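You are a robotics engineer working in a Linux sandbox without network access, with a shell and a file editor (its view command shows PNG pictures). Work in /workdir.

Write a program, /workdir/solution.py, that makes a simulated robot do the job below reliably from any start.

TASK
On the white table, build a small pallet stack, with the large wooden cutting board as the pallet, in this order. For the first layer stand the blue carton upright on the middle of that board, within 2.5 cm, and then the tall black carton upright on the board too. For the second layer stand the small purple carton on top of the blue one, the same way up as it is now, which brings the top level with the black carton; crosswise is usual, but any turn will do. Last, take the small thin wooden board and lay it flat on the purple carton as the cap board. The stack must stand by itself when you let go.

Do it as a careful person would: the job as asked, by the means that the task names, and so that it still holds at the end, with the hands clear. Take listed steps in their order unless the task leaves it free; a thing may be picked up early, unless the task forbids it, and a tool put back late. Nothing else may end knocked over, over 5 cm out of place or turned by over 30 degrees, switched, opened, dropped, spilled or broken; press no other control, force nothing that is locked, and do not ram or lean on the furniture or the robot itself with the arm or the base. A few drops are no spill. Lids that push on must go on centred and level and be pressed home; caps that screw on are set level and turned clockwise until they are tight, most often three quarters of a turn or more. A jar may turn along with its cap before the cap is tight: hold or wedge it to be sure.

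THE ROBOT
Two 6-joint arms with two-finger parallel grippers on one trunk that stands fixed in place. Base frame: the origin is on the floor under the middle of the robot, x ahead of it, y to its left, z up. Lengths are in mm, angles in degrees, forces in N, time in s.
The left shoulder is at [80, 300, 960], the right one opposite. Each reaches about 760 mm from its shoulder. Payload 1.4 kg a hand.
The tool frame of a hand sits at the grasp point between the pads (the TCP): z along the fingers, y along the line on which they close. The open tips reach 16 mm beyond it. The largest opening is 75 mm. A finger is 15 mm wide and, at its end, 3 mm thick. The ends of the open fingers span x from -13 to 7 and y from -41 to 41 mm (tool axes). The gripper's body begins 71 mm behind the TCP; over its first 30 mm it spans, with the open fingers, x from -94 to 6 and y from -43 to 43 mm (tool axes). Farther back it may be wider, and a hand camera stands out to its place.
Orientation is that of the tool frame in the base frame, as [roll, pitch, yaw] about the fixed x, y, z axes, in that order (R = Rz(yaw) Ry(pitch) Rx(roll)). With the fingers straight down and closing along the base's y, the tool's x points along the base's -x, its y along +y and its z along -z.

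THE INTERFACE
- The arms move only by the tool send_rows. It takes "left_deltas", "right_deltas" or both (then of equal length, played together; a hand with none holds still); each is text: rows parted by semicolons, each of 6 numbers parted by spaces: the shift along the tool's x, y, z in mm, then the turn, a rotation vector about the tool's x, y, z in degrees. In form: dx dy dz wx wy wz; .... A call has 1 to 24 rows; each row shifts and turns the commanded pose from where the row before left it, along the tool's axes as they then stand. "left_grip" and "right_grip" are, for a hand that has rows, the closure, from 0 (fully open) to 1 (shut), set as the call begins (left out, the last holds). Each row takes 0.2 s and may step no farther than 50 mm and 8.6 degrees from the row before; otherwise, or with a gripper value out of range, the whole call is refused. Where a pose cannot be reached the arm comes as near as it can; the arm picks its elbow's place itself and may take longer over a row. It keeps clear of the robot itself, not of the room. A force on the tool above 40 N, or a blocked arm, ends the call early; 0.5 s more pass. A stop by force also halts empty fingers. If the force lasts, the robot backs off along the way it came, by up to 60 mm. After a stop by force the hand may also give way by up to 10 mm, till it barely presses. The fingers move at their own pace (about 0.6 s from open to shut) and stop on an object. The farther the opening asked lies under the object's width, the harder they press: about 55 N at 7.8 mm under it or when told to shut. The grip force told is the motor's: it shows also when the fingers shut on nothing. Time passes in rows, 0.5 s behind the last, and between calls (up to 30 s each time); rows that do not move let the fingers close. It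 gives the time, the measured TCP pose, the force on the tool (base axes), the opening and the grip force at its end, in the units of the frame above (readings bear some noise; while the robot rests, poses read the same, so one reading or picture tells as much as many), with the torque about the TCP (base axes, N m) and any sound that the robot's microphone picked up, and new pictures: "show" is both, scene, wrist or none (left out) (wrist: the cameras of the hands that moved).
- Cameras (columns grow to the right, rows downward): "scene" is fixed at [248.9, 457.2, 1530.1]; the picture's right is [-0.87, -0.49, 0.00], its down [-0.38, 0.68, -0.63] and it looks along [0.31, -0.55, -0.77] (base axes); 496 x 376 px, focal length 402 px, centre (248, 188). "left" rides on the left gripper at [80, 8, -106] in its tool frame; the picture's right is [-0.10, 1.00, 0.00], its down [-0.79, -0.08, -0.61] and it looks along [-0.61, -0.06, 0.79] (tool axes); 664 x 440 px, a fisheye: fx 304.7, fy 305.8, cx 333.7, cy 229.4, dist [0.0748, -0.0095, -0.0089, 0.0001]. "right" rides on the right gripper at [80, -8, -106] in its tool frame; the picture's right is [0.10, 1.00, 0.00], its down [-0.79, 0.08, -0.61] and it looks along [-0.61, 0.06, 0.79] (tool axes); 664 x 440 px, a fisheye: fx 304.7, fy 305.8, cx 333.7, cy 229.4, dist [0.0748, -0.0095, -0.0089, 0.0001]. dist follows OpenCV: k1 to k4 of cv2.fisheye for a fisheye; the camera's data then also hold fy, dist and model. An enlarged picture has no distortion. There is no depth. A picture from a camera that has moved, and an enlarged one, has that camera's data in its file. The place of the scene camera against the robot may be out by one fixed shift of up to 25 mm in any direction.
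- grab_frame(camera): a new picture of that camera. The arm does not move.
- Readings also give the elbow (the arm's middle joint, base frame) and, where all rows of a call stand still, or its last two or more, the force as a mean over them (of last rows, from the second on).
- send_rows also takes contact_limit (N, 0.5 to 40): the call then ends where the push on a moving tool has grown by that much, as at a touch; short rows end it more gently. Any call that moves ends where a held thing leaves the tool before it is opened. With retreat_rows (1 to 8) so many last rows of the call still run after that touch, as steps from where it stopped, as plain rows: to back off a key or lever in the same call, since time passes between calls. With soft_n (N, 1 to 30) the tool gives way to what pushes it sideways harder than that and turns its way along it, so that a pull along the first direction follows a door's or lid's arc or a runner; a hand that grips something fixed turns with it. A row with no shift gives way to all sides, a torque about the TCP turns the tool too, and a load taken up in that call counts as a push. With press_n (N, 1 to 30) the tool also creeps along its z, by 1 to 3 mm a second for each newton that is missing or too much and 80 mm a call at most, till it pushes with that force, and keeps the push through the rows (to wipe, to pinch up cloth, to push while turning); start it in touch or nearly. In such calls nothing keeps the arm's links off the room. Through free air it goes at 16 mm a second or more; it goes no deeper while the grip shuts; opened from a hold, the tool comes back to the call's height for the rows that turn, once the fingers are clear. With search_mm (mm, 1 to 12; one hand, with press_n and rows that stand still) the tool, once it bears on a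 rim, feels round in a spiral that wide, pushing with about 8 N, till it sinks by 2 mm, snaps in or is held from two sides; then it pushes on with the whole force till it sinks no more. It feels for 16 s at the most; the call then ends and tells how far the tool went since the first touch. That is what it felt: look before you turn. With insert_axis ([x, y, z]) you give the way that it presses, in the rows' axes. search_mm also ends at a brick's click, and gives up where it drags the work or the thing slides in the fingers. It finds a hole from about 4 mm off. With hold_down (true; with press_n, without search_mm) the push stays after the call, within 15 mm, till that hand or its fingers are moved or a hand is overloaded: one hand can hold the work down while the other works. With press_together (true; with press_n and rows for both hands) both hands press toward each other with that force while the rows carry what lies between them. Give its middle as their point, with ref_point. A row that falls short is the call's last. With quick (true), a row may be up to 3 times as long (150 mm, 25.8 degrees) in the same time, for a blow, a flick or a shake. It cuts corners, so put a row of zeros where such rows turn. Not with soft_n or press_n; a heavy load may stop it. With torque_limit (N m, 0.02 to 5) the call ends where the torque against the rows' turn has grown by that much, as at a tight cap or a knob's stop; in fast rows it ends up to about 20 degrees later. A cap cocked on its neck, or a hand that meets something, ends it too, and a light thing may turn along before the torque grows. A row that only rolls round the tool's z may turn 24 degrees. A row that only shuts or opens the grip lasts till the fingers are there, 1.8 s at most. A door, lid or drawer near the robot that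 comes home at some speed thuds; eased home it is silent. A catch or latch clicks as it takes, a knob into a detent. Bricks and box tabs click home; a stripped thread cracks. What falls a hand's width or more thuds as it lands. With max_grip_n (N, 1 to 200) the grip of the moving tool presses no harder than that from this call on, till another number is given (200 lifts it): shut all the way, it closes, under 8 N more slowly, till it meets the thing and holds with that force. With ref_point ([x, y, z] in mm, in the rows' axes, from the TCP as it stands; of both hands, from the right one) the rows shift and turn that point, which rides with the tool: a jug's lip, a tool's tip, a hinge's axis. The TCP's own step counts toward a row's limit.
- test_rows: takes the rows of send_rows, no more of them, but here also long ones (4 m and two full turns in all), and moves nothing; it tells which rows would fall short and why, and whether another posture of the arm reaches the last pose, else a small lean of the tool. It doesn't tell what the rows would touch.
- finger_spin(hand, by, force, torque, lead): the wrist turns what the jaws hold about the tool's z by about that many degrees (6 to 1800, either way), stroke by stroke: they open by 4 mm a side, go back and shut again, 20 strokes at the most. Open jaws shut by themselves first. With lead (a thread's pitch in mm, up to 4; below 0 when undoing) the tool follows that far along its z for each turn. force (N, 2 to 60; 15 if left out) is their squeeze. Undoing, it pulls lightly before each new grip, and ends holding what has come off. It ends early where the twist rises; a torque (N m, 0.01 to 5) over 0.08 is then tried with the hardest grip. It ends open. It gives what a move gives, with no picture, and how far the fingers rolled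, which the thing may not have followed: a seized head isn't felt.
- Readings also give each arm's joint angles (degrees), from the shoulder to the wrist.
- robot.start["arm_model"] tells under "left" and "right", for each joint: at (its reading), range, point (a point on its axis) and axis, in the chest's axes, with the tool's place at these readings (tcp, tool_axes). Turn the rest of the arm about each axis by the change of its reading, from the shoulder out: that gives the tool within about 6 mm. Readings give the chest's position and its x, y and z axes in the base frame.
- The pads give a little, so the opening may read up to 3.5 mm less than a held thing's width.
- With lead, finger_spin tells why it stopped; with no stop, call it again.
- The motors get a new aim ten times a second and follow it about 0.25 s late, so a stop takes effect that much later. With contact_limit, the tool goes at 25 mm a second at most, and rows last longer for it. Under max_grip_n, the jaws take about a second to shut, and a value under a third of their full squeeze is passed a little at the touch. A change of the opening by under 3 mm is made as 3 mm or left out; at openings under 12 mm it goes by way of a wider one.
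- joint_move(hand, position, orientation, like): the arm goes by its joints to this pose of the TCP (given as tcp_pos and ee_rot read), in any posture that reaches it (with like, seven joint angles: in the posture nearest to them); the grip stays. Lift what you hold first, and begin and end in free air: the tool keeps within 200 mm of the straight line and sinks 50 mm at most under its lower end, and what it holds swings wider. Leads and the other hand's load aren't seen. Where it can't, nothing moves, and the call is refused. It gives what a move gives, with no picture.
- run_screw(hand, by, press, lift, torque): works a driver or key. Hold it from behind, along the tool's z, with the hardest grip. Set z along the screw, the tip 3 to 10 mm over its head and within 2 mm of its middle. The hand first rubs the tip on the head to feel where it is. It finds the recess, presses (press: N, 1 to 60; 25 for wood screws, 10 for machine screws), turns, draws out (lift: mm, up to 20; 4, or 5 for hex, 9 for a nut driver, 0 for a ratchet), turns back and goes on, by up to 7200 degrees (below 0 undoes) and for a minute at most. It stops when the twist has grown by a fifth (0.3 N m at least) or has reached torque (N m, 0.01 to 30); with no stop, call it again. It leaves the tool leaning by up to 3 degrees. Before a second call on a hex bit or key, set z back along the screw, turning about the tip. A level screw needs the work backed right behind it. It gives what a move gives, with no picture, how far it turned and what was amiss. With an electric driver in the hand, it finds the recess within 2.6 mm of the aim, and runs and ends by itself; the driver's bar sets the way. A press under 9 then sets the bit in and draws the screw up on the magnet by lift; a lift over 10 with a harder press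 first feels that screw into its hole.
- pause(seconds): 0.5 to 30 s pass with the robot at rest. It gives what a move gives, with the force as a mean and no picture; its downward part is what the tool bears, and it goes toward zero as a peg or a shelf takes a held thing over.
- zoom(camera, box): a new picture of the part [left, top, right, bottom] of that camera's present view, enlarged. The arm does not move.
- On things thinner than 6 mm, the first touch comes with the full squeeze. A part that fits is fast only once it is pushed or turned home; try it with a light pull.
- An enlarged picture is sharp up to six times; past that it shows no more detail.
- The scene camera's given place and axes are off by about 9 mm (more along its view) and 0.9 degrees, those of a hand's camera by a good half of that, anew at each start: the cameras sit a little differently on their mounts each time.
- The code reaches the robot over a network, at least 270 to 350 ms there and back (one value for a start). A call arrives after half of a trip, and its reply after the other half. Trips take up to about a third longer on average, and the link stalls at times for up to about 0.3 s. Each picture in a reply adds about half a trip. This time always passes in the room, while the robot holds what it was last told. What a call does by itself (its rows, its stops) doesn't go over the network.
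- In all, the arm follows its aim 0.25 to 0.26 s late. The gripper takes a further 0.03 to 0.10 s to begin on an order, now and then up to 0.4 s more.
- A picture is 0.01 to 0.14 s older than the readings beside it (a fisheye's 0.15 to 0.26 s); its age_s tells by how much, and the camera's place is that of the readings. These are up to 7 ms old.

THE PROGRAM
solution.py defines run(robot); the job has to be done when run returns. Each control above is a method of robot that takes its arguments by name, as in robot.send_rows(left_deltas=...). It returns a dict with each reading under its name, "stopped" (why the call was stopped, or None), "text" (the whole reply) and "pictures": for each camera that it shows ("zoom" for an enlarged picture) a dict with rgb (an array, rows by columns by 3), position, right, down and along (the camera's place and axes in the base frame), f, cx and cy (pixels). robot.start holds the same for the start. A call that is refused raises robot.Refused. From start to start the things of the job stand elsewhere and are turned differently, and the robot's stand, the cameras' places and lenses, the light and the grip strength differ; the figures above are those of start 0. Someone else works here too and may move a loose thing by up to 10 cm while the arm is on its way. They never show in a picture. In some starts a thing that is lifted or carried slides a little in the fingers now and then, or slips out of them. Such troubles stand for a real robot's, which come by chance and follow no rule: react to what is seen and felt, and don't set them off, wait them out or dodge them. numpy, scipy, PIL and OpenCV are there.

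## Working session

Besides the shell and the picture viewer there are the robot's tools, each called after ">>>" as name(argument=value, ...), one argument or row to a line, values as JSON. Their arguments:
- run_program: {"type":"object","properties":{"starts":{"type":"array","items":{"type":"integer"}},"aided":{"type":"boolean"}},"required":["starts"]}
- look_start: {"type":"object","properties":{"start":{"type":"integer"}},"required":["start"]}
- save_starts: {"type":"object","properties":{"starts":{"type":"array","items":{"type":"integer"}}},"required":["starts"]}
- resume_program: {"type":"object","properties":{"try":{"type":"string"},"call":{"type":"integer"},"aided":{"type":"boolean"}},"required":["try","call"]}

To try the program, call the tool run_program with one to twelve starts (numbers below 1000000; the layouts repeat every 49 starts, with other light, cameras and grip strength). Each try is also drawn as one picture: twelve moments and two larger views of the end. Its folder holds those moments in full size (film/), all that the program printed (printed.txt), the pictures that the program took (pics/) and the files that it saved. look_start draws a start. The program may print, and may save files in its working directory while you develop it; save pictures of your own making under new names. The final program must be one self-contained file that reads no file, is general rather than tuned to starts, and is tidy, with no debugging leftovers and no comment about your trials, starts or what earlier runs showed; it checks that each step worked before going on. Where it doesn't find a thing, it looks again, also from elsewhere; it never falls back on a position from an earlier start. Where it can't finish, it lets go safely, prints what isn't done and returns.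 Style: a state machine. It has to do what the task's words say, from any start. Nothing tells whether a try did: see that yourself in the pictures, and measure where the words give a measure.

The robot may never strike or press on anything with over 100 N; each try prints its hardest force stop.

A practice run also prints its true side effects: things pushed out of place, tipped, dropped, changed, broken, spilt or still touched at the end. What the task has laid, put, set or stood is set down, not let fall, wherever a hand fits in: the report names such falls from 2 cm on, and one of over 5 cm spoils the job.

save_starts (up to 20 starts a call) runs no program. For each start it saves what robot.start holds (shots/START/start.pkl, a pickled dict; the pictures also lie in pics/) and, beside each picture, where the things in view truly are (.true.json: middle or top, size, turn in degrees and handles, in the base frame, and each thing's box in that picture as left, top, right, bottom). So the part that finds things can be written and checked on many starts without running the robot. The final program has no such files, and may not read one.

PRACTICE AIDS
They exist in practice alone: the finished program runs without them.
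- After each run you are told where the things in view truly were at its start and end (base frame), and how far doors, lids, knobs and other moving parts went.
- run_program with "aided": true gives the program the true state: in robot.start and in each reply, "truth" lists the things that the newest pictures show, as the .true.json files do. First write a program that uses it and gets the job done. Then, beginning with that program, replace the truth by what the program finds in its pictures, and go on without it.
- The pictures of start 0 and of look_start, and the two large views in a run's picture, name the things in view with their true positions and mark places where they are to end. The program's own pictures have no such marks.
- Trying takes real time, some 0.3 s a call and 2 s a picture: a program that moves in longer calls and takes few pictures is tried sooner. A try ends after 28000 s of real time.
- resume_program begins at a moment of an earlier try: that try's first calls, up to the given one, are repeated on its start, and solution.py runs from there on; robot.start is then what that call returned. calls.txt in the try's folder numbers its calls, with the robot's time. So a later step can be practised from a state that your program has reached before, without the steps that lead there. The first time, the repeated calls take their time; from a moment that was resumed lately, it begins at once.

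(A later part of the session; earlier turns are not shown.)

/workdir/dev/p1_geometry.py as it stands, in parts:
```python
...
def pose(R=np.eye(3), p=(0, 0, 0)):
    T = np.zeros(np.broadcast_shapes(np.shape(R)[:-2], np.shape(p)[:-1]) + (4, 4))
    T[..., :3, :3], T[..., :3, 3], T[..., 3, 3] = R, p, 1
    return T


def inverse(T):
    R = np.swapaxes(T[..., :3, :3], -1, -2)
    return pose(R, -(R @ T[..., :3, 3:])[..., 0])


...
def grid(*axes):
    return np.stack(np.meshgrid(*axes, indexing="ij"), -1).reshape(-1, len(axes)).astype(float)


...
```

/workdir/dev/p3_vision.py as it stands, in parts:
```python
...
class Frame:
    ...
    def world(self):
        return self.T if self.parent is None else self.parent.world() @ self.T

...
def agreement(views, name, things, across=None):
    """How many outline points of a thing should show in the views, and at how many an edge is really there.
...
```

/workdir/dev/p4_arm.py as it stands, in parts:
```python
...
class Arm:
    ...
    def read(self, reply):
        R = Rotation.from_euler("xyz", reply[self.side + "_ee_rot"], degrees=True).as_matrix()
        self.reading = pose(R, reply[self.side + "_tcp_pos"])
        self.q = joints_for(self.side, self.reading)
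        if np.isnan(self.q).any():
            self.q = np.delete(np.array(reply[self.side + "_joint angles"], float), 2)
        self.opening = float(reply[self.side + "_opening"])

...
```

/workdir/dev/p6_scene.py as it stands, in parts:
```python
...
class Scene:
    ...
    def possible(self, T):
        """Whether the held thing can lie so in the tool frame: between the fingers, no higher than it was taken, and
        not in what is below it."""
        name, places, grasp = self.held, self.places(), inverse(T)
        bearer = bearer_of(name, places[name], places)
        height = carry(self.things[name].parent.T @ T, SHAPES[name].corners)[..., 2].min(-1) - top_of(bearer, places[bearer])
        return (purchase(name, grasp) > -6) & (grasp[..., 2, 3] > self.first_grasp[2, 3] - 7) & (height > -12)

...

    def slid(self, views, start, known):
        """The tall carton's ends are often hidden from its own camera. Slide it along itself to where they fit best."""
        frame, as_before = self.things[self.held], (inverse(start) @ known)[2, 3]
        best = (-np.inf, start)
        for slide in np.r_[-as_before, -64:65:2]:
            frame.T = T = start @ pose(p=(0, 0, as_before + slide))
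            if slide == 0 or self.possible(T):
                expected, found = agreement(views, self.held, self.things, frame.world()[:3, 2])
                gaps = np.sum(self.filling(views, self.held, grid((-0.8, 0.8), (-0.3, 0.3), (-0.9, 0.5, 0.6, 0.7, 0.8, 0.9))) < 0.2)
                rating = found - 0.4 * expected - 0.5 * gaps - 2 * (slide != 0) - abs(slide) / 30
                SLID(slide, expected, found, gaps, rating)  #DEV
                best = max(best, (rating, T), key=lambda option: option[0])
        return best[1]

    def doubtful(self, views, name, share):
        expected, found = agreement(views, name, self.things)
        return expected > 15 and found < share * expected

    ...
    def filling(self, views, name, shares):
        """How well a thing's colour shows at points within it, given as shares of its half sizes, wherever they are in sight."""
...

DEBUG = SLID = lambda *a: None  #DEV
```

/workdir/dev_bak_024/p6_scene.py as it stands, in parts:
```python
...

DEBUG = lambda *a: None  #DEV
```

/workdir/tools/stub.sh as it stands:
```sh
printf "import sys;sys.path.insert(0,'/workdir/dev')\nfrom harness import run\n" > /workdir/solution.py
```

```bash
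cd /workdir && cat dev/p5*.py
```

```text
from p4_arm import *  #DEV
from scipy.sparse.csgraph import dijkstra


# ---------------------------------------------------------------- keeping clear

STEPS = ("blue", "black", "purple", "cap")
SUPPORT = {"blue": "pallet", "black": "pallet", "purple": "blue", "cap": "purple"}
BEARERS = {"pallet": ("table",), "tin": ("table",), "blue": ("table", "pallet"), "black": ("table", "pallet"),
           "purple": ("table", "pallet", "blue"), "cap": ("tin", "purple", "table", "pallet")}
OPENING = {"blue": 72.0, "black": FULL_OPENING, "purple": 58.0, "cap": 52.0}
HOVER = 20.0                    # how high a thing is held over what it leaves or is to stand on
DETOUR_COST = {"blue": 2, "black": 2, "purple": 2, "cap": 5}
SKINS = {name: SHAPES[name].skin() for name in STEPS}
BLADE = np.array([p for p in finger_points(0, 1) if p[1] == 0])         # a finger's inner face, midway between the two


def fixed_box(xs, ys, zs):
    low, high = np.transpose([xs, ys, zs])
    return block(*(high - low)), pose(p=(low + high) / 2)


STAND = [fixed_box((-150, 155), (-460, 460), (500, 875)), fixed_box((-100, 60), (-60, 60), (800, 1800))]
BESIDE_TABLE = [fixed_box((270, 900), (-1500, 1500), (-700, 1500)),         # the wall behind it
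                fixed_box((-250, 250), (-350, 350), (-700, -20)),           # its own body
                fixed_box((-400, 270), (-500, 1200), (-700, -50)),          # all that lies well under its top
                fixed_box((-270, 270), (-1200, -490), (-700, 145)),         # the rack to its right
                fixed_box((-270, 270), (-1200, -600), (-700, 700))]         # what stands on that rack
UNSEEN = [fixed_box((300, 1200), (-480, 400), (500, 965)), fixed_box((300, 1200), (-1000, 0), (500, 905))]


def watch_pose(side):
    """Where an idle hand waits: out of the way, with the table in view."""
    return pose(tool_axes(-33 * SIDES[side], 38), (300, 480 * SIDES[side], 1020))


def body_balls(arm, q, opening):
    """The arm and its hand at the joint readings q (..., 6), as balls."""
    T, points = arm.place(q)
    (hand, hand_radii), (links, link_radii) = hand_balls(opening), arm_balls(points)
    return np.concatenate([carry(T, hand), links], -2), np.r_[hand_radii, link_radii]


def gap(solids, centres, radii=0):
    """The least distance from each set of balls (..., k, 3) to the solids."""
    flat = np.ascontiguousarray(centres.reshape(-1, 3).T, np.float32)
    least = np.full(flat.shape[1], 500, np.float32)
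    for solid, T in solids:
        A = inverse(T).astype(np.float32)
        least = np.minimum(least, solid.distance(*(A[:3, :3] @ flat + A[:3, 3:])))
    return (least.reshape(centres.shape[:-1]) - radii).min(-1)


class Room:
    """What one arm has to keep clear of: the things at these places, the furniture, and the other arm."""

    def __init__(self, arm, idle, places):
        self.arm, self.places = arm, places
        self.solids = {name: (SHAPES[name], T) for name, T in places.items()}
        self.furniture = STAND + ([(s, places["table"] @ T) for s, T in BESIDE_TABLE] if places else UNSEEN)
        centres, radii = body_balls(idle, idle.joints(watch_pose(idle.side)), FULL_OPENING)
        self.furniture.append(fixed_box(*np.transpose([(centres - radii[:, None]).min(0), (centres + radii[:, None]).max(0)])))

    def without(self, *names):
        return [s for name, s in self.solids.items() if name not in names] + self.furniture

    def arm_gap(self, q, opening, ignore=None):
        return np.concatenate([np.zeros(0)] + [gap(self.without(ignore), *body_balls(self.arm, q[i:i + 100], opening))
                                               for i in range(0, len(q), 100)])

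    def load_gap(self, name, poses):
        """The room round a carried thing. It may pass lower over the table and the pallet."""
        skin = carry(poses, SKINS[name])
        below = gap([self.solids["table"], self.solids["pallet"]], skin)
        return np.minimum(gap(self.without(name, "table", "pallet"), skin), 1.25 * below)


# ---------------------------------------------------------------- routes

class Course:
    """The ways of an empty hand. Its states are joint readings."""

    WEIGHTS = np.array([9.0, 9.0, 7.0, 4.0, 3.5, 2.5])         # mm of travel for a unit of state

    def __init__(self, room):
        self.room, self.arm = room, room.arm

    def joints(self, states):
        return states

    def gaps(self, states, q):
        return self.room.arm_gap(q, self.arm.opening)

    def toll(self, states):
        return np.ones(len(states))

    def room_at(self, states):
        """The clearance in each state. A stretched arm counts as having little, a state out of reach as far less than none."""
        q = self.joints(states)
        ok = joint_room(q) > -0.5
        room = np.full(len(states), -999.0)
        if ok.any():
            room[ok] = np.minimum(self.gaps(states[ok], q[ok]), 2.5 * elbow_room(q[ok]))
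        return room

    def between(self, a, b):
        return np.linspace(a, b, int(np.linalg.norm((b - a) * self.WEIGHTS) / 12) + 2)

    def escape(self, state, rng):
        """States that lead from this one up into the open."""
        chain = [state]
        for _ in range(12):
            tries = chain[-1] + 32 * unit(rng.normal(size=(50, 6))) / self.WEIGHTS
            height = np.nan_to_num(skeleton(self.arm.side, self.joints(tries))[0][:, 2, 3])
            chain.append(tries[(np.minimum(self.room_at(tries), 40) + 0.2 * height).argmax()])
        return np.array(chain)

    def route(self, start, goals, hints=np.zeros((0, 6))):
        """Waypoints from the start to one of the goals, with as much room as can be had; None if there are none.
        The hints are states along an earlier way."""
        ends = np.r_[[start], goals]
        if np.isnan(ends).any():
            return None
        room = self.room_at(ends)
        rng = np.random.default_rng(0)
        outward = inward = None
        for margin, widening in ((35, 0.4), (35, 0.15), (24, 0.1), (14, 0.06), (9, 0.04)):
            def passable(states):
                distance = np.linalg.norm((states[:, None] - ends) * self.WEIGHTS, axis=2)
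                return self.room_at(states) >= np.minimum(margin, (np.maximum(room, -30) - 2 + widening * distance).min(1))

            def sound(a, b):
                states = self.between(a, b)
                return np.abs(np.diff(self.joints(states), axis=0)).max() < 14 and passable(states[1:]).all()

            for goal in ends[1:]:
                if sound(start, goal):
                    return [start, goal]
            if outward is None:
                outward, inward = self.escape(start, rng), np.concatenate([self.escape(goal, rng) for goal in goals])
            t = rng.uniform(-0.3, 1.3, (700, 1)).clip(0, 1)
            samples = (1 - t) * rng.choice(outward, 700) + t * rng.choice(inward, 700)
            samples += rng.normal(size=samples.shape) * rng.choice([8, 25, 60], (700, 1)) / self.WEIGHTS
            samples = np.r_[hints, outward[1:], inward[1:], samples]
            found = self.cheapest(np.r_[ends, samples[passable(samples)][:230]], len(ends), sound)
            if found is not None:
                return found
            for chain in ([start, *hints, goal] for goal in ends[1:] if len(hints)):
                if all(sound(a, b) for a, b in zip(chain, chain[1:])):
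                    return chain
        return None

    def cheapest(self, nodes, ends, sound):
        """The cheapest chain of sound links from node 0 to one of the other ends. Links are tested as they come up."""
        toll = self.toll(nodes)
        length = np.linalg.norm((nodes[:, None] - nodes) * self.WEIGHTS, axis=2)
        cost = (length + length ** 2 / 1500) * (toll[:, None] + toll) / 2 + 60
        tested = set()
        for _ in range(400):
            total, previous = dijkstra(cost, indices=0, return_predecessors=True)
            chain = [1 + int(total[1:ends].argmin())]
            if np.isinf(total[chain[0]]):
                break
            while chain[0]:
                chain.insert(0, int(previous[chain[0]]))
            links = [link for link in zip(chain, chain[1:]) if link not in tested]
            tested.update(links)
            broken = [(a, b) for a, b in links if not sound(nodes[a], nodes[b])]
            for a, b in broken:
                cost[a, b] = cost[b, a] = np.inf
            if not broken:
                return list(nodes[chain])
        return None


class LoadedCourse(Course):
    """The ways of a hand that carries a thing, upright and low. Its states are the thing's place, yaw and lean."""

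    WEIGHTS = np.array([1.0, 1.0, 1.0, 2.5, 20.0, 20.0])

    def __init__(self, room, name, grasp):
        super().__init__(room)
        self.name, self.grasp = name, grasp

    @staticmethod
    def poses(states):
        return pose(turn(2, states[:, 3]) @ turn(1, states[:, 4]) @ turn(0, states[:, 5]), states[:, :3])

    @staticmethod
    def state(T):
        return np.r_[T[:3, 3], Rotation.from_matrix(T[:3, :3]).as_euler("ZYX", degrees=True)]

    def joints(self, states):
        return self.arm.joints(self.poses(states) @ self.grasp)

    def gaps(self, states, q):
        return np.minimum(self.room.arm_gap(q, self.arm.opening, self.name), self.room.load_gap(self.name, self.poses(states)))

    def toll(self, states):
        return 1 + (states[:, 2] - states[:, 2].min()) / 80 + np.hypot(states[:, 4], states[:, 5]) / 10

    def route_between(self, start, goal, earlier):
        """Waypoints from one pose of the thing to another, turning it either way round. An earlier way gives hints."""
        start, goal, hints = self.state(start), self.state(goal), earlier[::2].copy()
        hints[:, 3] += 360 * np.round((start[3] - hints[:1, 3]) / 360)
        swing = (goal[3] - start[3] + 180) % 360 - 180
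        swings = [swing] + ([swing - 360 * np.sign(swing)] if abs(swing) > 90 else [])
        return self.route(start, [np.r_[goal[:3], start[3] + s, goal[4:]] for s in swings], hints)


# ---------------------------------------------------------------- grasps

def carton_grasps(name, depths, offsets):
    """Tool poses on a carton, across its narrow side, and what each costs. A deep hold near the middle is best."""
    heading, tilt, back, depth = grid((0, 180), range(-50, 81, 10), offsets, depths).T
    places = (turn(2, heading) @ np.c_[-back, 0 * back, SHAPES[name].half[2] - depth][..., None])[..., 0]
    costs = ((tilt - 15) / 55) ** 2 + ((np.abs(back) - np.abs(back).min()) / 12) ** 2 + (max(depths) - depth) / 9
    return pose(tool_axes(heading, tilt), places), costs


def board_grasps(name, inset):
    """Level tool poses round a board's rim, with one finger above it and one below, and what each costs."""
    x, y = SHAPES[name].half[:2] - inset
    poses, costs = [], []
    for p in np.unique(mirrored([(x, 0, 0), (x, y / 2, 0), (x, y, 0), (0.7 * x, y, 0), (0, y, 0)]) + 0.0, axis=0):
        for heading in range(0, 360, 10):
            ahead, aside, _ = -p @ turn(2, heading)
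            if ahead > 0.6 * abs(aside):
                poses += [pose(tool_axes(heading, 90, roll), p) for roll in (90, -90)]
                costs += 2 * [(ahead / 90) ** 2 + (aside / 35) ** 2]
    return np.array(poses), np.array(costs)


def purchase(name, grasps):
    """How far the fingers reach in from the rim of the faces that they hold."""
    shape, (x, y, z) = SHAPES[name], np.moveaxis(carry(grasps, BLADE), -1, 0)
    inward = shape.half[1] - np.abs(y) if name == "cap" else shape.half[2] - (shape.roof or 0) * shape.half[1] - z
    return np.minimum(shape.half[0] - np.abs(x), inward).max(-1)


def body_gap(name, poses):
    """How far all of the hand but its fingers stays from a thing, for tool poses in the thing's frame."""
    centres, radii = hand_balls(OPENING[name])
    return gap([(SHAPES[name], np.eye(4))], carry(poses, centres[radii > 0]), radii[radii > 0])


def roomy(name, poses, costs):
    ok = body_gap(name, poses) > 7
    return poses[ok], costs[ok]


GRASPS = {"blue": roomy("blue", *carton_grasps("blue", (26, 42), (0, 10, 20))),
          "black": roomy("black", *carton_grasps("black", (42, 54), (0, 15))),
          "purple": roomy("purple", *carton_grasps("purple", (18, 29), (-20, -10, 0, 10, 20))),
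          "cap": roomy("cap", *board_grasps("cap", 22))}
END_GRASPS = {"purple": roomy("purple", *carton_grasps("purple", (10, 18, 29), (-42, 42)))}      # these can drag, not lift


def entries(name, grasps):
    """For each grasp, the ways for the open hand to come in, in the thing's frame: the tool's pose there (g, w), the
    shift from there to where the fingers are clear (g, w), and the costs. On a board the tool may dip a little."""
    slant, dip = grid((0, -55, 45), (0, 5, 10) if name == "cap" else (0,)).T
    R = grasps[:, None, :3, :3]
    inner = grasps[:, None] @ pose(turn(0, dip * np.sign(grasps[:, 2, 1])[:, None]))
    ways = R @ np.c_[np.sin(np.radians(slant)), 0 * slant, -np.cos(np.radians(slant))][..., None]
    lengths = np.arange(20.0, 141, 7.5)
    slid = pose(R[:, :, None], grasps[:, None, None, :3, 3] + ways[:, :, None, :, 0] * lengths[:, None])
    clear = gap([(SHAPES[name], np.eye(4))], carry(slid, BLADE)) > (16 if name == "cap" else 23)
    clear &= np.logical_and.accumulate(body_gap(name, slid) > np.minimum(body_gap(name, grasps) - 1, 4)[:, None, None], 2)
    costs = np.where(clear.any(2), 0.3 * (slant != 0) + (dip / 5) ** 2 / 2 + lengths[clear.argmax(2)] / 100, np.inf)
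    return inner, ways[..., 0] * lengths[clear.argmax(2)][..., None], costs


def shortfall(value, least, ample, scale):
    """A cost that begins under an ample value and is infinite under the least."""
    return np.where(value < least, np.inf, (np.maximum(ample - value, 0) / scale) ** 2)


def berths(room, name, poses, grasps, hover=HOVER, begun=False):
    """The cheapest way in to each grasp of a thing at each pose: its cost, and the tool's inner and outer pose.
    A move that has begun may go nearer to the limits, and a hand that is nearly there keeps its dip."""
    inner, way, cost = entries(name, grasps)
    stages = np.stack([shifted(inner, f * way) for f in (0, 1, 0.5)], 2)
    T = poses[None, :, None, None] @ stages[:, None]
    T = np.concatenate([T, shifted(T[:, :, :, :1], hover * UP)], 3)
    q = room.arm.joints(T)
    cost = cost[:, None] + shortfall(joint_room(q).min(3), -0.5 if begun else 2, 12, 6)
    cost += shortfall(elbow_room(q).min(3), 2 if begun else 7, 25, 10)
    if begun:
        change = np.abs(T[:, :, :, 0, 2, 2] - room.arm.hand()[2, 2])
        cost += 30 * change * (np.linalg.norm(T[:, :, :, 0, :3, 3] - room.arm.hand()[:3, 3], axis=-1) < 120)
    for stage in range(4):
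        live = np.isfinite(cost)
        cost[live] += 0.35 * shortfall(room.arm_gap(q[live][:, stage], OPENING[name], name), 1 if begun else 5, 28, 8)
    best = np.take_along_axis(T, cost.argmin(2)[:, :, None, None, None, None], 2)[:, :, 0]
    return cost.min(2), best[:, :, 0], best[:, :, 1]


# ---------------------------------------------------------------- places

def standing(name, support, T, x, y, yaw):
    """Poses of a thing upright on a support at pose T, at these places and turns in the support's axes."""
    level = pose(turn(2, yaw_of(T)), T[:3, 3])
    return level @ pose(turn(2, yaw), np.stack(np.broadcast_arrays(x, y, SHAPES[support].half[2] + SHAPES[name].half[2]), -1))


def displacement(name, before, after):
    """How far apart the corners of a thing are in two poses."""
    return np.linalg.norm(carry(after, SHAPES[name].corners) - carry(before, SHAPES[name].corners), axis=-1).max(-1)


def top_of(name, T):
    return carry(T, SHAPES[name].corners)[:, 2].max()


def bearer_of(name, T, places):
    """The thing on which one at pose T rests: the highest under its middle."""
    under = [n for n in BEARERS[name] if n in places and top_of(n, places[n]) < T[2, 3] + 3
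             and (np.abs(carry(inverse(places[n]), T[None, :3, 3])[0, :2]) < SHAPES[n].half[:2]).all()]
    return max(under, key=lambda n: top_of(n, places[n]), default="table")


def topmost(name, places):
    """The uppermost of the things that rest on this one, or else itself."""
    loads = [n for n in STEPS if bearer_of(n, places[n], places) == name]
    return topmost(loads[0], places) if loads else name


def resting(name, inner, grasp, bearer, T):
    """The inner tool pose, raised so far that the thing in its grasp just rests on its bearer at pose T."""
    corners = carry(grasp @ inverse(inner) @ T, SHAPES[bearer].corners)
    return shifted(inner, (corners[:, 2].max() + SHAPES[name].half[2]) * UP) if name == "cap" else inner


def footprint(name, yaw):
    """Half the extent in x and y of a thing that is turned by yaw."""
    return np.abs(turn(2, yaw)[..., :2, :2]) @ SHAPES[name].half[:2]


def within(support, T, name, poses, margin):
    """Whether a thing at these poses is so far inside the rim of a support at pose T."""
    corners = carry(inverse(T) @ poses, SHAPES[name].corners)
    return (np.abs(corners[..., :2]) < SHAPES[support].half[:2] - margin).all((-1, -2))


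def stack_spots(name, places):
    """The poses in which a thing may join the stack, and what each costs."""
    support = SUPPORT[name]
    if name == "black":
        u, v, yaw = grid((-1, -0.6, 0, 0.6, 1), (-1, 0, 1), range(0, 360, 15)).T
        x, y = (np.c_[u, v] * (SHAPES[support].half[:2] - 11 - footprint(name, yaw))).T
        poses = standing(name, support, places[support], x, y, yaw)
        to_left = (poses[:, 1, 3] - places[support][1, 3]) / 100
        return poses, shortfall(np.hypot(x, y), 60, 110, 25) + 0.6 * (yaw % 90 > 0) + 0.5 * (1 - to_left)
    offsets = [(0, 0)] + ([(12, 0), (-12, 0), (0, 12), (0, -12)] if name == "blue" else [])
    if name == "cap":
        offsets.append(7 * unit(-carry(inverse(places[support]), places["black"][None, :3, 3])[0, :2]))
    x, y, yaw = np.array([(*offset, a) for offset in offsets for a in range(0, 360, 10 if name == "cap" else 15)], float).T
    return standing(name, support, places[support], x, y, yaw), np.hypot(x, y) / 3 + 0.4 * (yaw % 90 > 0)


def waiting_spots(name, places):
    """Poses in which a thing may wait, and what each costs: a carton on the table, the first also on the pallet,
    and the cap board elsewhere on its tin."""
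    if name == "cap":
        bearing, yaw = grid(range(0, 360, 45), range(0, 360, 15)).T
        spots = [standing(name, "tin", places["tin"], *(22 * turn(2, bearing)[:, :2, 0].T), yaw)]
    else:
        spots = []
        for support in ("table", "pallet") if name == STEPS[0] else ("table",):
            x, y = SHAPES[support].half[:2] - np.hypot(*SHAPES[name].half[:2]) - 8
            spread = grid(np.linspace(-x, x, int(x / 22) + 1), np.linspace(-y, y, int(y / 22) + 2), range(0, 360, 30))
            here = inverse(places[support]) @ places[name]
            spread = np.r_[spread, [(*np.clip(here[:2, 3], (-x, -y), (x, y)), yaw_of(here))]]
            poses = standing(name, support, places[support], *spread.T)
            off_pallet = gap([(SHAPES["pallet"], places["pallet"])], carry(poses, SKINS[name])) > 12
            spots.append(poses[(support == "pallet") | off_pallet])
    poses = np.concatenate(spots)
    return poses, np.linalg.norm(poses[:, :3, 3] - places[name][:3, 3], axis=1) / 200


def crowding(name, poses, places):
    """The cost of other things being near a thing at each of these poses; what lies under it doesn't count."""
    under = (name, "table", "pallet", SUPPORT[name]) + (("tin",) if name == "cap" else ())
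    room = gap([(SHAPES[n], T) for n, T in places.items() if n not in under], carry(poses, SKINS[name]))
    return shortfall(room, -1, 14, 4) if name == "cap" else shortfall(room, 12, 30, 10)


class Move:
    """One thing taken by one arm in one grasp to one pose, on the stack or aside."""

    def __init__(self, cost, side, name, grasp, target, serves, hover):
        self.cost, self.side, self.name, self.grasp, self.target = cost, side, name, grasp, target
        self.serves = serves            # for a move aside, the thing for which it makes way
        self.hover = hover              # 0 where the thing is dragged


class Planner:
    """Chooses arms, grasps and places."""

    def __init__(self, arms):
        self.arms = arms

    def room(self, side, places):
        return Room(self.arms[side], self.arms[other(side)], places)

    def berth(self, move, T, places):
        """The cost, the inner and the outer tool pose for a move's grasp of its thing at pose T."""
        return [x[0, 0] for x in berths(self.room(move.side, places), move.name, T[None], move.grasp[None], move.hover, True)]

    def picks(self, side, name, places, hover=HOVER):
        """The best grasps of a thing where it stands, and their costs."""
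        grasps, costs = (GRASPS if hover else END_GRASPS)[name]
        costs = costs + berths(self.room(side, places), name, places[name][None], grasps, hover)[0][:, 0]
        best = np.argsort(costs)[:min(32, np.isfinite(costs).sum())]
        return grasps[best], costs[best]

    def moves(self, name, places, poses, costs, held=None, serves=None, hover=HOVER):
        """The ways to bring a thing to these poses, cheapest first. held is (side, grasp) once it is in a hand."""
        costs = costs + crowding(name, poses, places)
        poses, costs = poses[np.isfinite(costs)], costs[np.isfinite(costs)]
        found = []
        for side in [held[0]] if held else SIDES:
            grasps, picks = (held[1][None], np.zeros(1)) if held else self.picks(side, name, places, hover)
            if len(grasps) and len(poses):
                total = picks[:, None] + costs + berths(self.room(side, places), name, poses, grasps, hover, bool(held))[0]
                found += [Move(total[g, p], side, name, grasps[g], poses[p], serves, hover) for p, g in enumerate(total.argmin(0))
                          if np.isfinite(total[g, p])]
        return sorted(found, key=lambda move: move.cost)

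    def stackings(self, name, places, held=None):
        return self.moves(name, places, *stack_spots(name, places), held)

    def outlook(self, steps, places):
        """What these steps would cost, each done in its cheapest way; one that has no way counts much."""
        total = 0.0
        for name in steps:
            moves = self.stackings(name, places)
            total += moves[0].cost if moves else 60
            places = {**places, name: moves[0].target if moves else stack_spots(name, places)[0][0]}
        return total

    def ranked(self, moves, steps, places, count):
        """The cheapest few moves that differ in their targets, in the order of their cost with the steps that follow."""
        few = []
        for move in moves:
            alike = [apart(move.target, m.target) for m in few if m.side == move.side]
            if len(few) < count and not any(d < 45 and (a < 25 or move.name == "black") for d, a in alike):
                few.append(move)
        for move in few:
            move.cost += self.outlook(steps, {**places, move.name: move.target})
        return sorted(few, key=lambda move: move.cost)

    def direct(self, name, places, held=None):
        """The best moves of a thing onto the stack."""
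        later = STEPS[STEPS.index(name) + 1:] if name != STEPS[0] else ()
        return self.ranked(self.stackings(name, places, held), later, places, 6)

    def options(self, name, places, detoured):
        """The moves toward stacking a thing, best first. Where the direct way is tight, making room may come first."""
        first = STEPS.index(name)
        if detoured or self.outlook([name], places) < 8:
            yield from self.direct(name, places)
        detours = self.drags(name, places) + [move for mover in STEPS[first:] for move in self.asides(mover, name, places)]
        usual = {n: self.outlook(STEPS[first:STEPS.index(n) + 1], places) for n in {move.name for move in detours}}
        detours.sort(key=lambda move: move.cost - usual[move.name] + DETOUR_COST[move.name])
        yield from (move for move in detours if move.cost + DETOUR_COST[move.name] < usual[move.name])
        yield from self.direct(name, places)
        yield from detours

    def drags(self, name, places):
        """The best ways to slide a carton out of a tight place on the table."""
        if name not in END_GRASPS or bearer_of(name, places[name], places) != "table":
            return []
        twists = grid(*[np.arange(-90, 91, 30)] * 2, [0], [0], [0], (-30, 0, 30))
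        ways = np.array([[nudged(places[name], share * twist) for share in np.linspace(0, 1, 6)] for twist in twists])
        room = gap([(SHAPES[n], T) for n, T in places.items() if n not in (name, "table")], carry(ways, SKINS[name]))
        ok = (room >= np.minimum(room[:, :1] - 0.5, 10)).all(1) & within("table", places["table"], name, ways[:, -1], 8)
        poses = ways[ok, -1]
        costs = np.linalg.norm(twists[ok], axis=1) / 100 + self.onward(name, poses, places)
        moves = [move for move in self.moves(name, places, poses, costs, None, name, 0)[:40] if self.can_drag(move, places)]
        return [move for move in self.ranked(moves, [name], places, 5) if move.cost < 60]

    def can_drag(self, move, places):
        room, start = self.room(move.side, places), places[move.name] @ move.grasp
        way = twist_between(start, move.target @ move.grasp)
        q = room.arm.joints(np.array([nudged(start, share * way) for share in np.linspace(0, 1, 8)]))
        return joint_room(q).min() > 1 and room.arm_gap(q, OPENING[move.name], move.name).min() > 5

    def refuges(self, name, places, held=None, origin=None):
        """The handiest moves of a thing to where it can wait, whatever is to come of it. One that is held may also go
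        back to its origin, and is carried no farther than need be."""
        poses, costs = waiting_spots(name, places)
        if held:
            poses = np.r_[poses, [origin]]
            costs = displacement(name, places[name], poses) / 10 - np.r_[0 * costs, 3]
        best = np.argsort(costs)[:600]
        return self.ranked(self.moves(name, places, poses[best], costs[best], held, name), [], places, 6)

    def asides(self, mover, name, places, held=None):
        """The best moves aside, of the named thing itself or of one in its way, after which it can be stacked."""
        poses, costs = waiting_spots(mover, places)
        if mover != name:
            costs = costs + self.hindrance(mover, poses, name, places)
        if mover != "cap" or mover == name:
            live = np.isfinite(costs + crowding(mover, poses, places))
            poses, costs = poses[live], costs[live] + self.onward(mover, poses[live], places)
        best = np.argsort(costs)[:min(300, np.isfinite(costs).sum())]
        moves = self.moves(mover, places, poses[best], costs[best], held, name) if len(best) else []
        return [move for move in self.ranked(moves, STEPS[STEPS.index(name):STEPS.index(mover) + 1], places, 5) if move.cost < 60]

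    def hindrance(self, mover, spots, name, places):
        """What stacking the named thing would cost with another one at each of these spots."""
        rest = {n: T for n, T in places.items() if n != mover}
        best = np.full(len(spots), np.inf)
        for side in SIDES:
            grasps, picks = self.picks(side, name, rest)
            if len(grasps):
                room, (poses, costs) = self.room(side, rest), stack_spots(name, rest)
                picks = picks + (costs + berths(room, name, poses, grasps)[0]).min(1)
                _, inner, outer = berths(room, name, rest[name][None], grasps)
                for g in np.flatnonzero(np.isfinite(picks)):
                    centres, radii = body_balls(room.arm, room.arm.joints(np.r_[inner[g], outer[g]]), OPENING[name])
                    near = gap([(SHAPES[mover], np.eye(4))], carry(inverse(spots), centres.reshape(-1, 3)), np.tile(radii, 2))
                    best = np.minimum(best, picks[g] + shortfall(near, 6, 45, 15))
        return best

    def onward(self, name, spots, places):
        """What it would cost to stack a thing from each of these spots."""
        poses, costs = stack_spots(name, places)
        costs = costs + crowding(name, poses, places)
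        few = np.argsort(costs)[:60]
        grasps, own = GRASPS[name]
        grasps, own = grasps[own < 3.5], own[own < 3.5]
        best = np.full(len(spots), np.inf)
        for side in SIDES if len(spots) else ():
            room = self.room(side, places)
            ends = own + (costs[few] + berths(room, name, poses[few], grasps)[0]).min(1)
            for g in np.argsort(ends)[:min(40 if name == "cap" else 10, np.isfinite(ends).sum())]:
                best = np.minimum(best, ends[g] + berths(room, name, spots, grasps[g:g + 1])[0][0])
        return best
```

```bash
cd /workdir && cat /tmp/u4908.py; cat dev/harness.py; cat tools/ureplay.py
```

```text
import sys;sys.path.insert(0,'/workdir/tools')
from ureplay import *
import time
EV={74:('black','left'),98:('left',),121:('black','left'),159:('left',),214:('blue','left'),244:('left',),283:('black','left'),298:('left',),314:('black','left'),344:('left',)}
for w,n,sc,views in replay('024_start4908','026_start4908',EV,373):
    if w=='before': t0=time.process_time()
    if w=='after' and (sc.held or n>340):
        P=sc.places();m=sc.held or 'black'
        print(n,sc.held,P[m][:3,3].round(),'axis',P[m][:3,2]*100,'+'.join(harness.ratio([v],m,sc.things) for v in views),(sc.grasp()[:3,3],round(purchase(m,sc.grasp()))) if sc.held else '',sc.lost,sc.vague,'%.1fs'%(time.process_time()-t0),flush=True)
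        if n>=350: pickle.dump((sc.things,views),open('/tmp/s%d.pkl'%n,'wb'))
"""Dev wrapper: records replies, logs estimates against truth."""
import pickle,time,copy,sys,os
import p6_scene,p7_job
from p7_job import *
from data import truth_of,tilts_of
import p4_arm,traceback
np.set_printoptions(precision=1,suppress=True,linewidth=200)
class Rec:
    def __init__(s,robot):
        s.robot=robot;s.start=robot.start;s.Refused=robot.Refused;s.log=[('start',{},s.pack(robot.start))];s.last=robot.start;s.truth={}
    def pack(s,r):
        r=dict(r);r['pictures']={k:{**p,'rgb':cv2.imencode('.png',p['rgb'])[1]} for k,p in r.get('pictures',{}).items()};return r
    def __getattr__(s,n):
        f=getattr(s.robot,n)
        def g(**k):
            r=f(**k);s.log.append((n,k,s.pack(r)))
            if 'time' in r: s.last=r
            if r.get('truth'):
                new=truth_of(r['truth']);tl=tilts_of(r['truth'])
                for m,T in new.items():
                    if m in s.truth and (JOB is None or JOB.scene.held!=m) and (np.linalg.norm(T[:3,3]-s.truth[m][:3,3])>3 or abs((yaw_of(T)-yaw_of(s.truth[m])+180)%360-180)>3):
                        out('  !! [%d] %s moved'%(len(s.log)-1,m),s.truth[m][:3,3],'->',T[:3,3],'yaw %.0f->%.0f tilt %s'%(yaw_of(s.truth[m]),yaw_of(T),tl[m]))
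                s.truth={**s.truth,**new};s.fresh=new;s.tilt=tl
            if r.get('stopped'): out('STOPPED',r['stopped'])
            for l in r['text'].split('\n'):
                if l.startswith(('sound','heard')) or 'thud' in l: out('SOUND',l)
            return r
        return g
F=None;R=None;JOB=None;T0=time.process_time()
def out(*a): print(*a,file=F,flush=True)
def ratio(v,n,th):
    e,f=agreement(v,n,th);return '%d/%d'%(f,e)
GAUGE=np.eye(4)
def gauge(P,tr,names):
    A=np.array([P[n][:2,3] for n in names]);B=np.array([tr[n][:2,3] for n in names]);w=np.ones(len(A))
    for _ in range(8):
        a,b=w@A/w.sum(),w@B/w.sum();u,v=A-a,B-b
        G=pose(turn(2,np.degrees(np.arctan2(w@(u[:,0]*v[:,1]-u[:,1]*v[:,0]),w@(u*v).sum(1)))));G[:2,3]=b-G[:2,:2]@a
        w=1/(1+((A@G[:2,:2].T+G[:2,3]-B)**2).sum(1)/9)
    return G
def debug(kind,sc,shots,views):
    P=sc.places();tr=getattr(R,'fresh',{});s=[]
    if kind=='survey':
        tr=R.truth
        out(' views',[ '%.2f'%np.divide(*np.sum([agreement([v],n,sc.things) for n in sc.things if n!='table'],0)[::-1]) for v in views])
    common=[n for n in R.truth if n in P and n!=sc.held and n in tr]
    global GAUGE
    if kind=='survey' and len(common)>2: GAUGE=gauge(P,tr,common)
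    P={n:GAUGE@T for n,T in P.items()}
    for n in sc.things:
        if n=='table': continue
        e_,f_=agreement(views,n,sc.things)
        t='%s %s'%(n[:3].upper() if n==sc.held else n[:3],'+'.join(ratio([v],n,sc.things) for v in views) if kind=='look' else ratio(views,n,sc.things));bad=f_<0.55*e_ and e_>15
        if n in tr:
            e=P[n][:3,3]-tr[n][:3,3];y=(yaw_of(P[n])-yaw_of(tr[n])+90)%180-90 if n!='tin' else 0;t+='(%.0f,%.0f,%.0f,%.0f)'%(*e,y)
            bad|=np.linalg.norm(e)>6 or abs(y)>3
        if bad or n==sc.held or kind=='survey': s.append(('*' if bad else '')+t)
    x=''
    if sc.held:
        f=sc.things[sc.held];x='grasp %s lean %.1f/%s z %.0f'%(sc.grasp()[:3,3],lean_of(P[sc.held]),getattr(R,'tilt',{}).get(sc.held,''),P[sc.held][2,3])
    out('  [%d]'%(len(R.log)-1),' '.join(s),x,sc.lost or '')
def log(state,job):
    global JOB;JOB=job
    m=job.move;x=''
    if state=='carry': return
    if m and state in('fetch','set_down'): x='%s %s cost %.1f serves %s%s tilt %.0f at %s target %s'%(m.name,m.side,m.cost,m.serves,'' if m.hover else ' DRAG',np.degrees(np.arcsin(-m.grasp[2,0])),m.grasp[:3,3],m.target[:3,3])
    if m and state in('gripped','released','let_go','unloaded'): a=job.arms[m.side];x='open %.1f force %s grip %s'%(a.opening,np.array(R.last[m.side+'_force']),R.last[m.side+'_grasp_force'])
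    out('%s t=%.0f cpu=%.0f'%(state,R.last['time'],time.process_time()-T0),x)
def note(arm,call,d,a):
    if d>9 or a>2.5: out('   dev [%d] %.0f mm %.1f deg'%(len(R.log)-1,d,a))
p4_arm.NOTE=note;p6_scene.DEBUG=debug;p7_job.LOG=log
def run(robot):
    global F,R
    F=open('trace.txt','w');R=Rec(robot)
    try: p7_job.run(R)
    except Exception: out(traceback.format_exc());raise
    finally: pickle.dump(R.log,open('log.pkl','wb'))
"""Offline perception replay of an unaided run from its pics/. replay(run, startlog, events, hi) yields (n, scene, views)."""
import sys,json,os,glob;sys.path.insert(0,'/workdir/dev')
from replay import *
np.set_printoptions(precision=1,suppress=True,linewidth=200)
def replay(run,startlog,EV,hi,first=38):
    d='/workdir/runs/%s/pics/'%run
    start=unpack(pickle.load(open('/workdir/runs/%s/log.pkl'%startlog,'rb'))[0][2])
    def pic(n,k):
        p=json.load(open(d+'%03d_%s.json'%(n,k)));p['rgb']=cv2.imread(d+'%03d_%s.png'%(n,k))[...,::-1].copy();return p
    class Fake:
        def __init__(s): s.start=start;s.open={'left':75,'right':75};s.last=dict(start)
        def reply(s,n):
            r=dict(s.last);r['pictures']={};r['stopped']=None
            for side in SIDES:
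                if os.path.exists(d+'%03d_%s.json'%(n,side)):
                    p=r['pictures'][side]=pic(n,side);T=camera_pose(p)@inverse(M[side])
                    r[side+'_tcp_pos']=T[:3,3];r[side+'_ee_rot']=Rotation.from_matrix(T[:3,:3]).as_euler('xyz',degrees=True)
                r[side+'_opening']=s.open[side]
            s.last=r;return r
        def send_rows(s,**k): return s.reply(s.n)
        def zoom(s,**k): return {'pictures':{'zoom':pic(s.z,'zoom')}}
    F=Fake();body=Body(F);sc=Scene(body);M={s:a.mount.copy() for s,a in body.arms.items()}
    files=sorted((int(os.path.basename(f).split('_')[0]),os.path.basename(f)[:-5].split('_')[1]) for f in glob.glob(d+'*.json'))
    zooms=[n for n,k in files if k=='zoom']
    r=F.reply(zooms[0]+1)
    for a in body.arms.values(): a.read(r)
    F.z=zooms[0];ov=sc.overview();shots=[]
    for n in sorted({n for n,k in files if k in SIDES and zooms[0]<n<zooms[1]-1}):
        r=F.reply(n)
        for a in body.arms.values(): a.read(r)
        shots+=[Shot(body.arms[s],r['pictures'][s],body.arms) for s in r['pictures']]
    got={}
    p6_scene.DEBUG=lambda kind,sc,shots,views: got.update(views=views,shots=shots)
    print('survey',sc.survey(ov,shots))
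    def take(name,side):
        a=body.arms[side];gr=inverse(sc.places()[name])@a.hand()
        if name=='cap':
            y=UP*np.sign(gr[2,1]);z=unit(gr[:3,2]*[1,1,0]);gr=pose(np.c_[np.cross(y,z),y,z],gr[:3,3]*[1,1,0])
        sc.take(name,a,gr);F.open[side]=WIDTH[name]-1
    def rel(side): F.open[side]=OPENING[sc.held];sc.release()
    for z in zooms[1:]:
        n=max(n for n,k in files if k=='left' and n<z)
        if n>hi: break
        F.n=n;F.z=z
        yield 'before',n,sc,None
        sc.look()
        yield 'after',n,sc,got['views']
        if n in EV:
            e=EV[n]
            take(*e) if len(e)==2 else rel(e[0])
```

```bash
cd /workdir && python3 - <<'E'
p='dev/p6_scene.py';s=open(p).read()
old=s[s.index('    def slid(self'):s.index('    def doubtful(self')]
new='''    def slid(self, views, start, known):
        """The tall carton's ends are often hidden from its own camera. Slide it along itself to where they fit best."""
        frame, as_before = self.things[self.held], (inverse(start) @ known)[2, 3]
        shares = np.array([0.25 if view.camera.parent is frame.parent else 0.4 for view in views])
        best = (-np.inf, start)
        for slide in np.r_[-as_before, -64:65:2]:
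            frame.T = T = start @ pose(p=(0, 0, as_before + slide))
            if slide == 0 or self.possible(T):
                expected, found = np.transpose([agreement([view], self.held, self.things, frame.world()[:3, 2]) for view in views])
                gaps = np.sum(self.filling(views, self.held, grid((-0.8, 0.8), (-0.3, 0.3), (-0.9, 0.5, 0.6, 0.7, 0.8, 0.9))) < 0.2)
                rating = found.sum() - shares @ expected - 0.5 * gaps - 2 * (slide != 0) - abs(slide) / 30
                best = max(best, (rating, T), key=lambda option: option[0])
        return best[1]

'''
s=s.replace(old,new).replace('DEBUG = SLID = lambda','DEBUG = lambda')
open(p,'w').write(s)
E
timeout 550 python3 /tmp/u4908.py 2>&1 | tail -70
```

```text
survey True
86 black [417. 195. 867.] axis [ 3.1 -1.2 99.9] 81/88+19/28+12/25 (array([-7.7, -0.5, 64.9]), 26) set() set() 3.5s
89 black [426. 191. 872.] axis [  0.5  -0.6 100. ] 80/86+15/28+14/27 (array([-7.7, -0.4, 64.9]), 26) set() set() 3.4s
94 black [430. 189. 867.] axis [  0.4   0.8 100. ] 78/84+22/28+11/25 (array([-7.9, -0.4, 64.6]), 26) set() set() 3.1s
98 black [431. 189. 867.] axis [  0.3   0.5 100. ] 78/83+23/30+11/24 (array([-8. , -0.4, 64.2]), 26) set() set() 2.9s
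128 black [431. 188. 886.] axis [  0.1  -0.4 100. ] 68/69+23/29+16/27 (array([-1. , -1. , 48.7]), 33) set() set() 3.2s
132 black [430. 224. 920.] axis [  1.3  -0.3 100. ] 63/68+19/30+7/19 (array([-0.8, -0.5, 49.3]), 33) set() set() 3.6s
135 black [474. 252. 929.] axis [ -0.6   0.1 100. ] 62/70+19/26+6/12 (array([-1.1, -0.6, 49.3]), 33) set() set() 3.6s
138 black [529. 258. 929.] axis [ -0.3  -0.1 100. ] 66/70+13/17+5/8 (array([-1.1, -0.7, 49.1]), 33) set() set() 3.7s
142 black [581. 247. 925.] axis [ -0.1  -1.4 100. ] 70/70+6/9+8/8 (array([-1.3, -0.7, 49.2]), 33) set() set() 3.5s
145 black [635. 234. 916.] axis [  0.8  -3.  100. ] 70/70+7/7+6/6 (array([-1.3, -0.6, 50.1]), 33) set() set() 2.9s
148 black [661. 207. 898.] axis [  0.6  -2.2 100. ] 69/69+5/6+9/9 (array([-1.4, -0.4, 50.7]), 33) set() set() 2.9s
152 black [671. 169. 880.] axis [  0.  -0. 100.] 68/69+9/9+4/5 (array([-1.1, -0.5, 51. ]), 33) set() set() 2.6s
156 black [670. 168. 868.] axis [  0.2  -0.5 100. ] 68/69+11/11+5/5 (array([-1.1, -0.5, 51. ]), 33) set() set() 2.3s
159 black [673. 170. 862.] axis [ -0.2   0.3 100. ] 69/70+11/11+5/5 (array([-1.2, -0.5, 50.1]), 33) set() set() 2.3s
219 blue [540. 144. 849.] axis [ -1.1  -0.2 100. ] 77/106+17/19+24/29 (array([ 1.6, -0.7, 21.9]), 41) set() set() 2.6s
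222 blue [548.  88. 865.] axis [  0.4  -1.4 100. ] 80/103+14/19+28/31 (array([-0.9,  0. , 21.3]), 44) set() set() 2.8s
226 blue [555.  29. 876.] axis [  0.7  -0.2 100. ] 95/105+14/15+28/31 (array([-0.2, -0.2, 21.3]), 43) set() set() 3.0s
229 blue [567. -24. 877.] axis [  0.5  -0.6 100. ] 95/104+13/13+29/31 (array([-0.1, -0.3, 20.5]), 43) set() set() 2.8s
232 blue [584. -69. 863.] axis [  1.   -0.9 100. ] 95/104+24/28+27/31 (array([-0. , -0.7, 21.4]), 43) set() set() 2.4s
235 blue [587. -82. 860.] axis [  1.1  -0.7 100. ] 96/104+22/27+28/32 (array([ 0. , -0.7, 21.5]), 43) set() set() 2.3s
240 blue [586. -82. 842.] axis [ -1.6   0.1 100. ] 101/104+20/24+23/30 (array([ 0.2, -0.6, 24.9]), 43) set() set() 1.9s
244 blue [588. -81. 842.] axis [ -0.5   0.5 100. ] 101/104+24/27+24/31 (array([ 0.3, -0.7, 24.2]), 43) set() set() 1.9s
291 black [665. 169. 870.] axis [  2.3   0.1 100. ] 77/83+10/11+0/2 (array([-4.2, -0.3, 61.2]), 30) set() set() 2.6s
295 black [671. 167. 870.] axis [  0.1   0.1 100. ] 78/83+9/10+0/3 (array([-4.3, -0.3, 61.2]), 30) set() set() 2.5s
298 black [673. 168. 863.] axis [ -0.4   0.1 100. ] 77/82+11/11+0/4 (array([-4.2, -0.3, 61.1]), 30) set() set() 2.4s
321 black [672. 166. 886.] axis [  0.2   0.1 100. ] 68/69+9/9+2/8 (array([ 1.2,  0.2, 46.5]), 35) set() set() 2.5s
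325 black [663. 148. 863.] axis [ -0.2  -1.1 100. ] 95/105+11/11+0/0 (array([-3. , -1.2, 93.6]), 4) set() set() 3.0s
328 black [620. 113. 863.] axis [  0.3  -0.9 100. ] 94/105+15/15+1/7 (array([-2.8, -1.2, 93.8]), 4) set() set() 3.3s
331 black [581.  83. 864.] axis [ -0.4   0.2 100. ] 94/104+13/17+2/6 (array([-3. , -1.1, 93.8]), 4) set() set() 3.3s
334 black [545.  57. 869.] axis [-2.2 -6.3 99.8] 83/105+18/21+6/11 (array([-2.1, -1.4, 93. ]), 4) set() set() 3.3s
337 black [506.  37. 875.] axis [ -5.5 -20.5  97.7] 79/95+18/23+3/9 (array([-0.7, -1.9, 90.9]), 4) set() set() 3.1s
341 black [500.  35. 874.] axis [ -6.1 -22.8  97.2] 82/96+20/25+3/9 (array([-0.4, -1.8, 89.8]), 5) set() set() 3.3s
344 black [497.  32. 877.] axis [ -6.  -24.4  96.8] 81/95+18/25+3/8 (array([-0.2, -1.4, 88.7]), 5) set() set() 3.5s
350 None [454. 148. 795.] axis [ 14.9 -98.9   0. ] 0/0+22/31+14/26  set() set() 4.7s
354 None [452. 159. 795.] axis [-13.7  99.1   0. ] 49/51+22/30+16/28  set() set() 1.7s
357 None [451. 159. 795.] axis [-13.7  99.1   0. ] 64/66+21/30+12/26  set() set() 1.2s
361 None [452. 158. 795.] axis [-14.1  99.    0. ] 101/102+22/30+6/20  set() set() 1.2s
364 None [452. 158. 795.] axis [-14.3  99.    0. ] 124/134+21/27+2/16  set() set() 1.1s
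368 None [452. 158. 795.] axis [-14.5  98.9   0. ] 129/142+21/27+2/16  set() set() 1.2s
373 None [451. 158. 795.] axis [-14.  99.   0.] 58/58+9/14+7/24  set() set() 1.1s
```

```bash
cd /workdir && cp -r dev dev_bak_028 && sh tools/stub.sh && cat solution.py
```

```text
import sys;sys.path.insert(0,'/workdir/dev')
from harness import run
```

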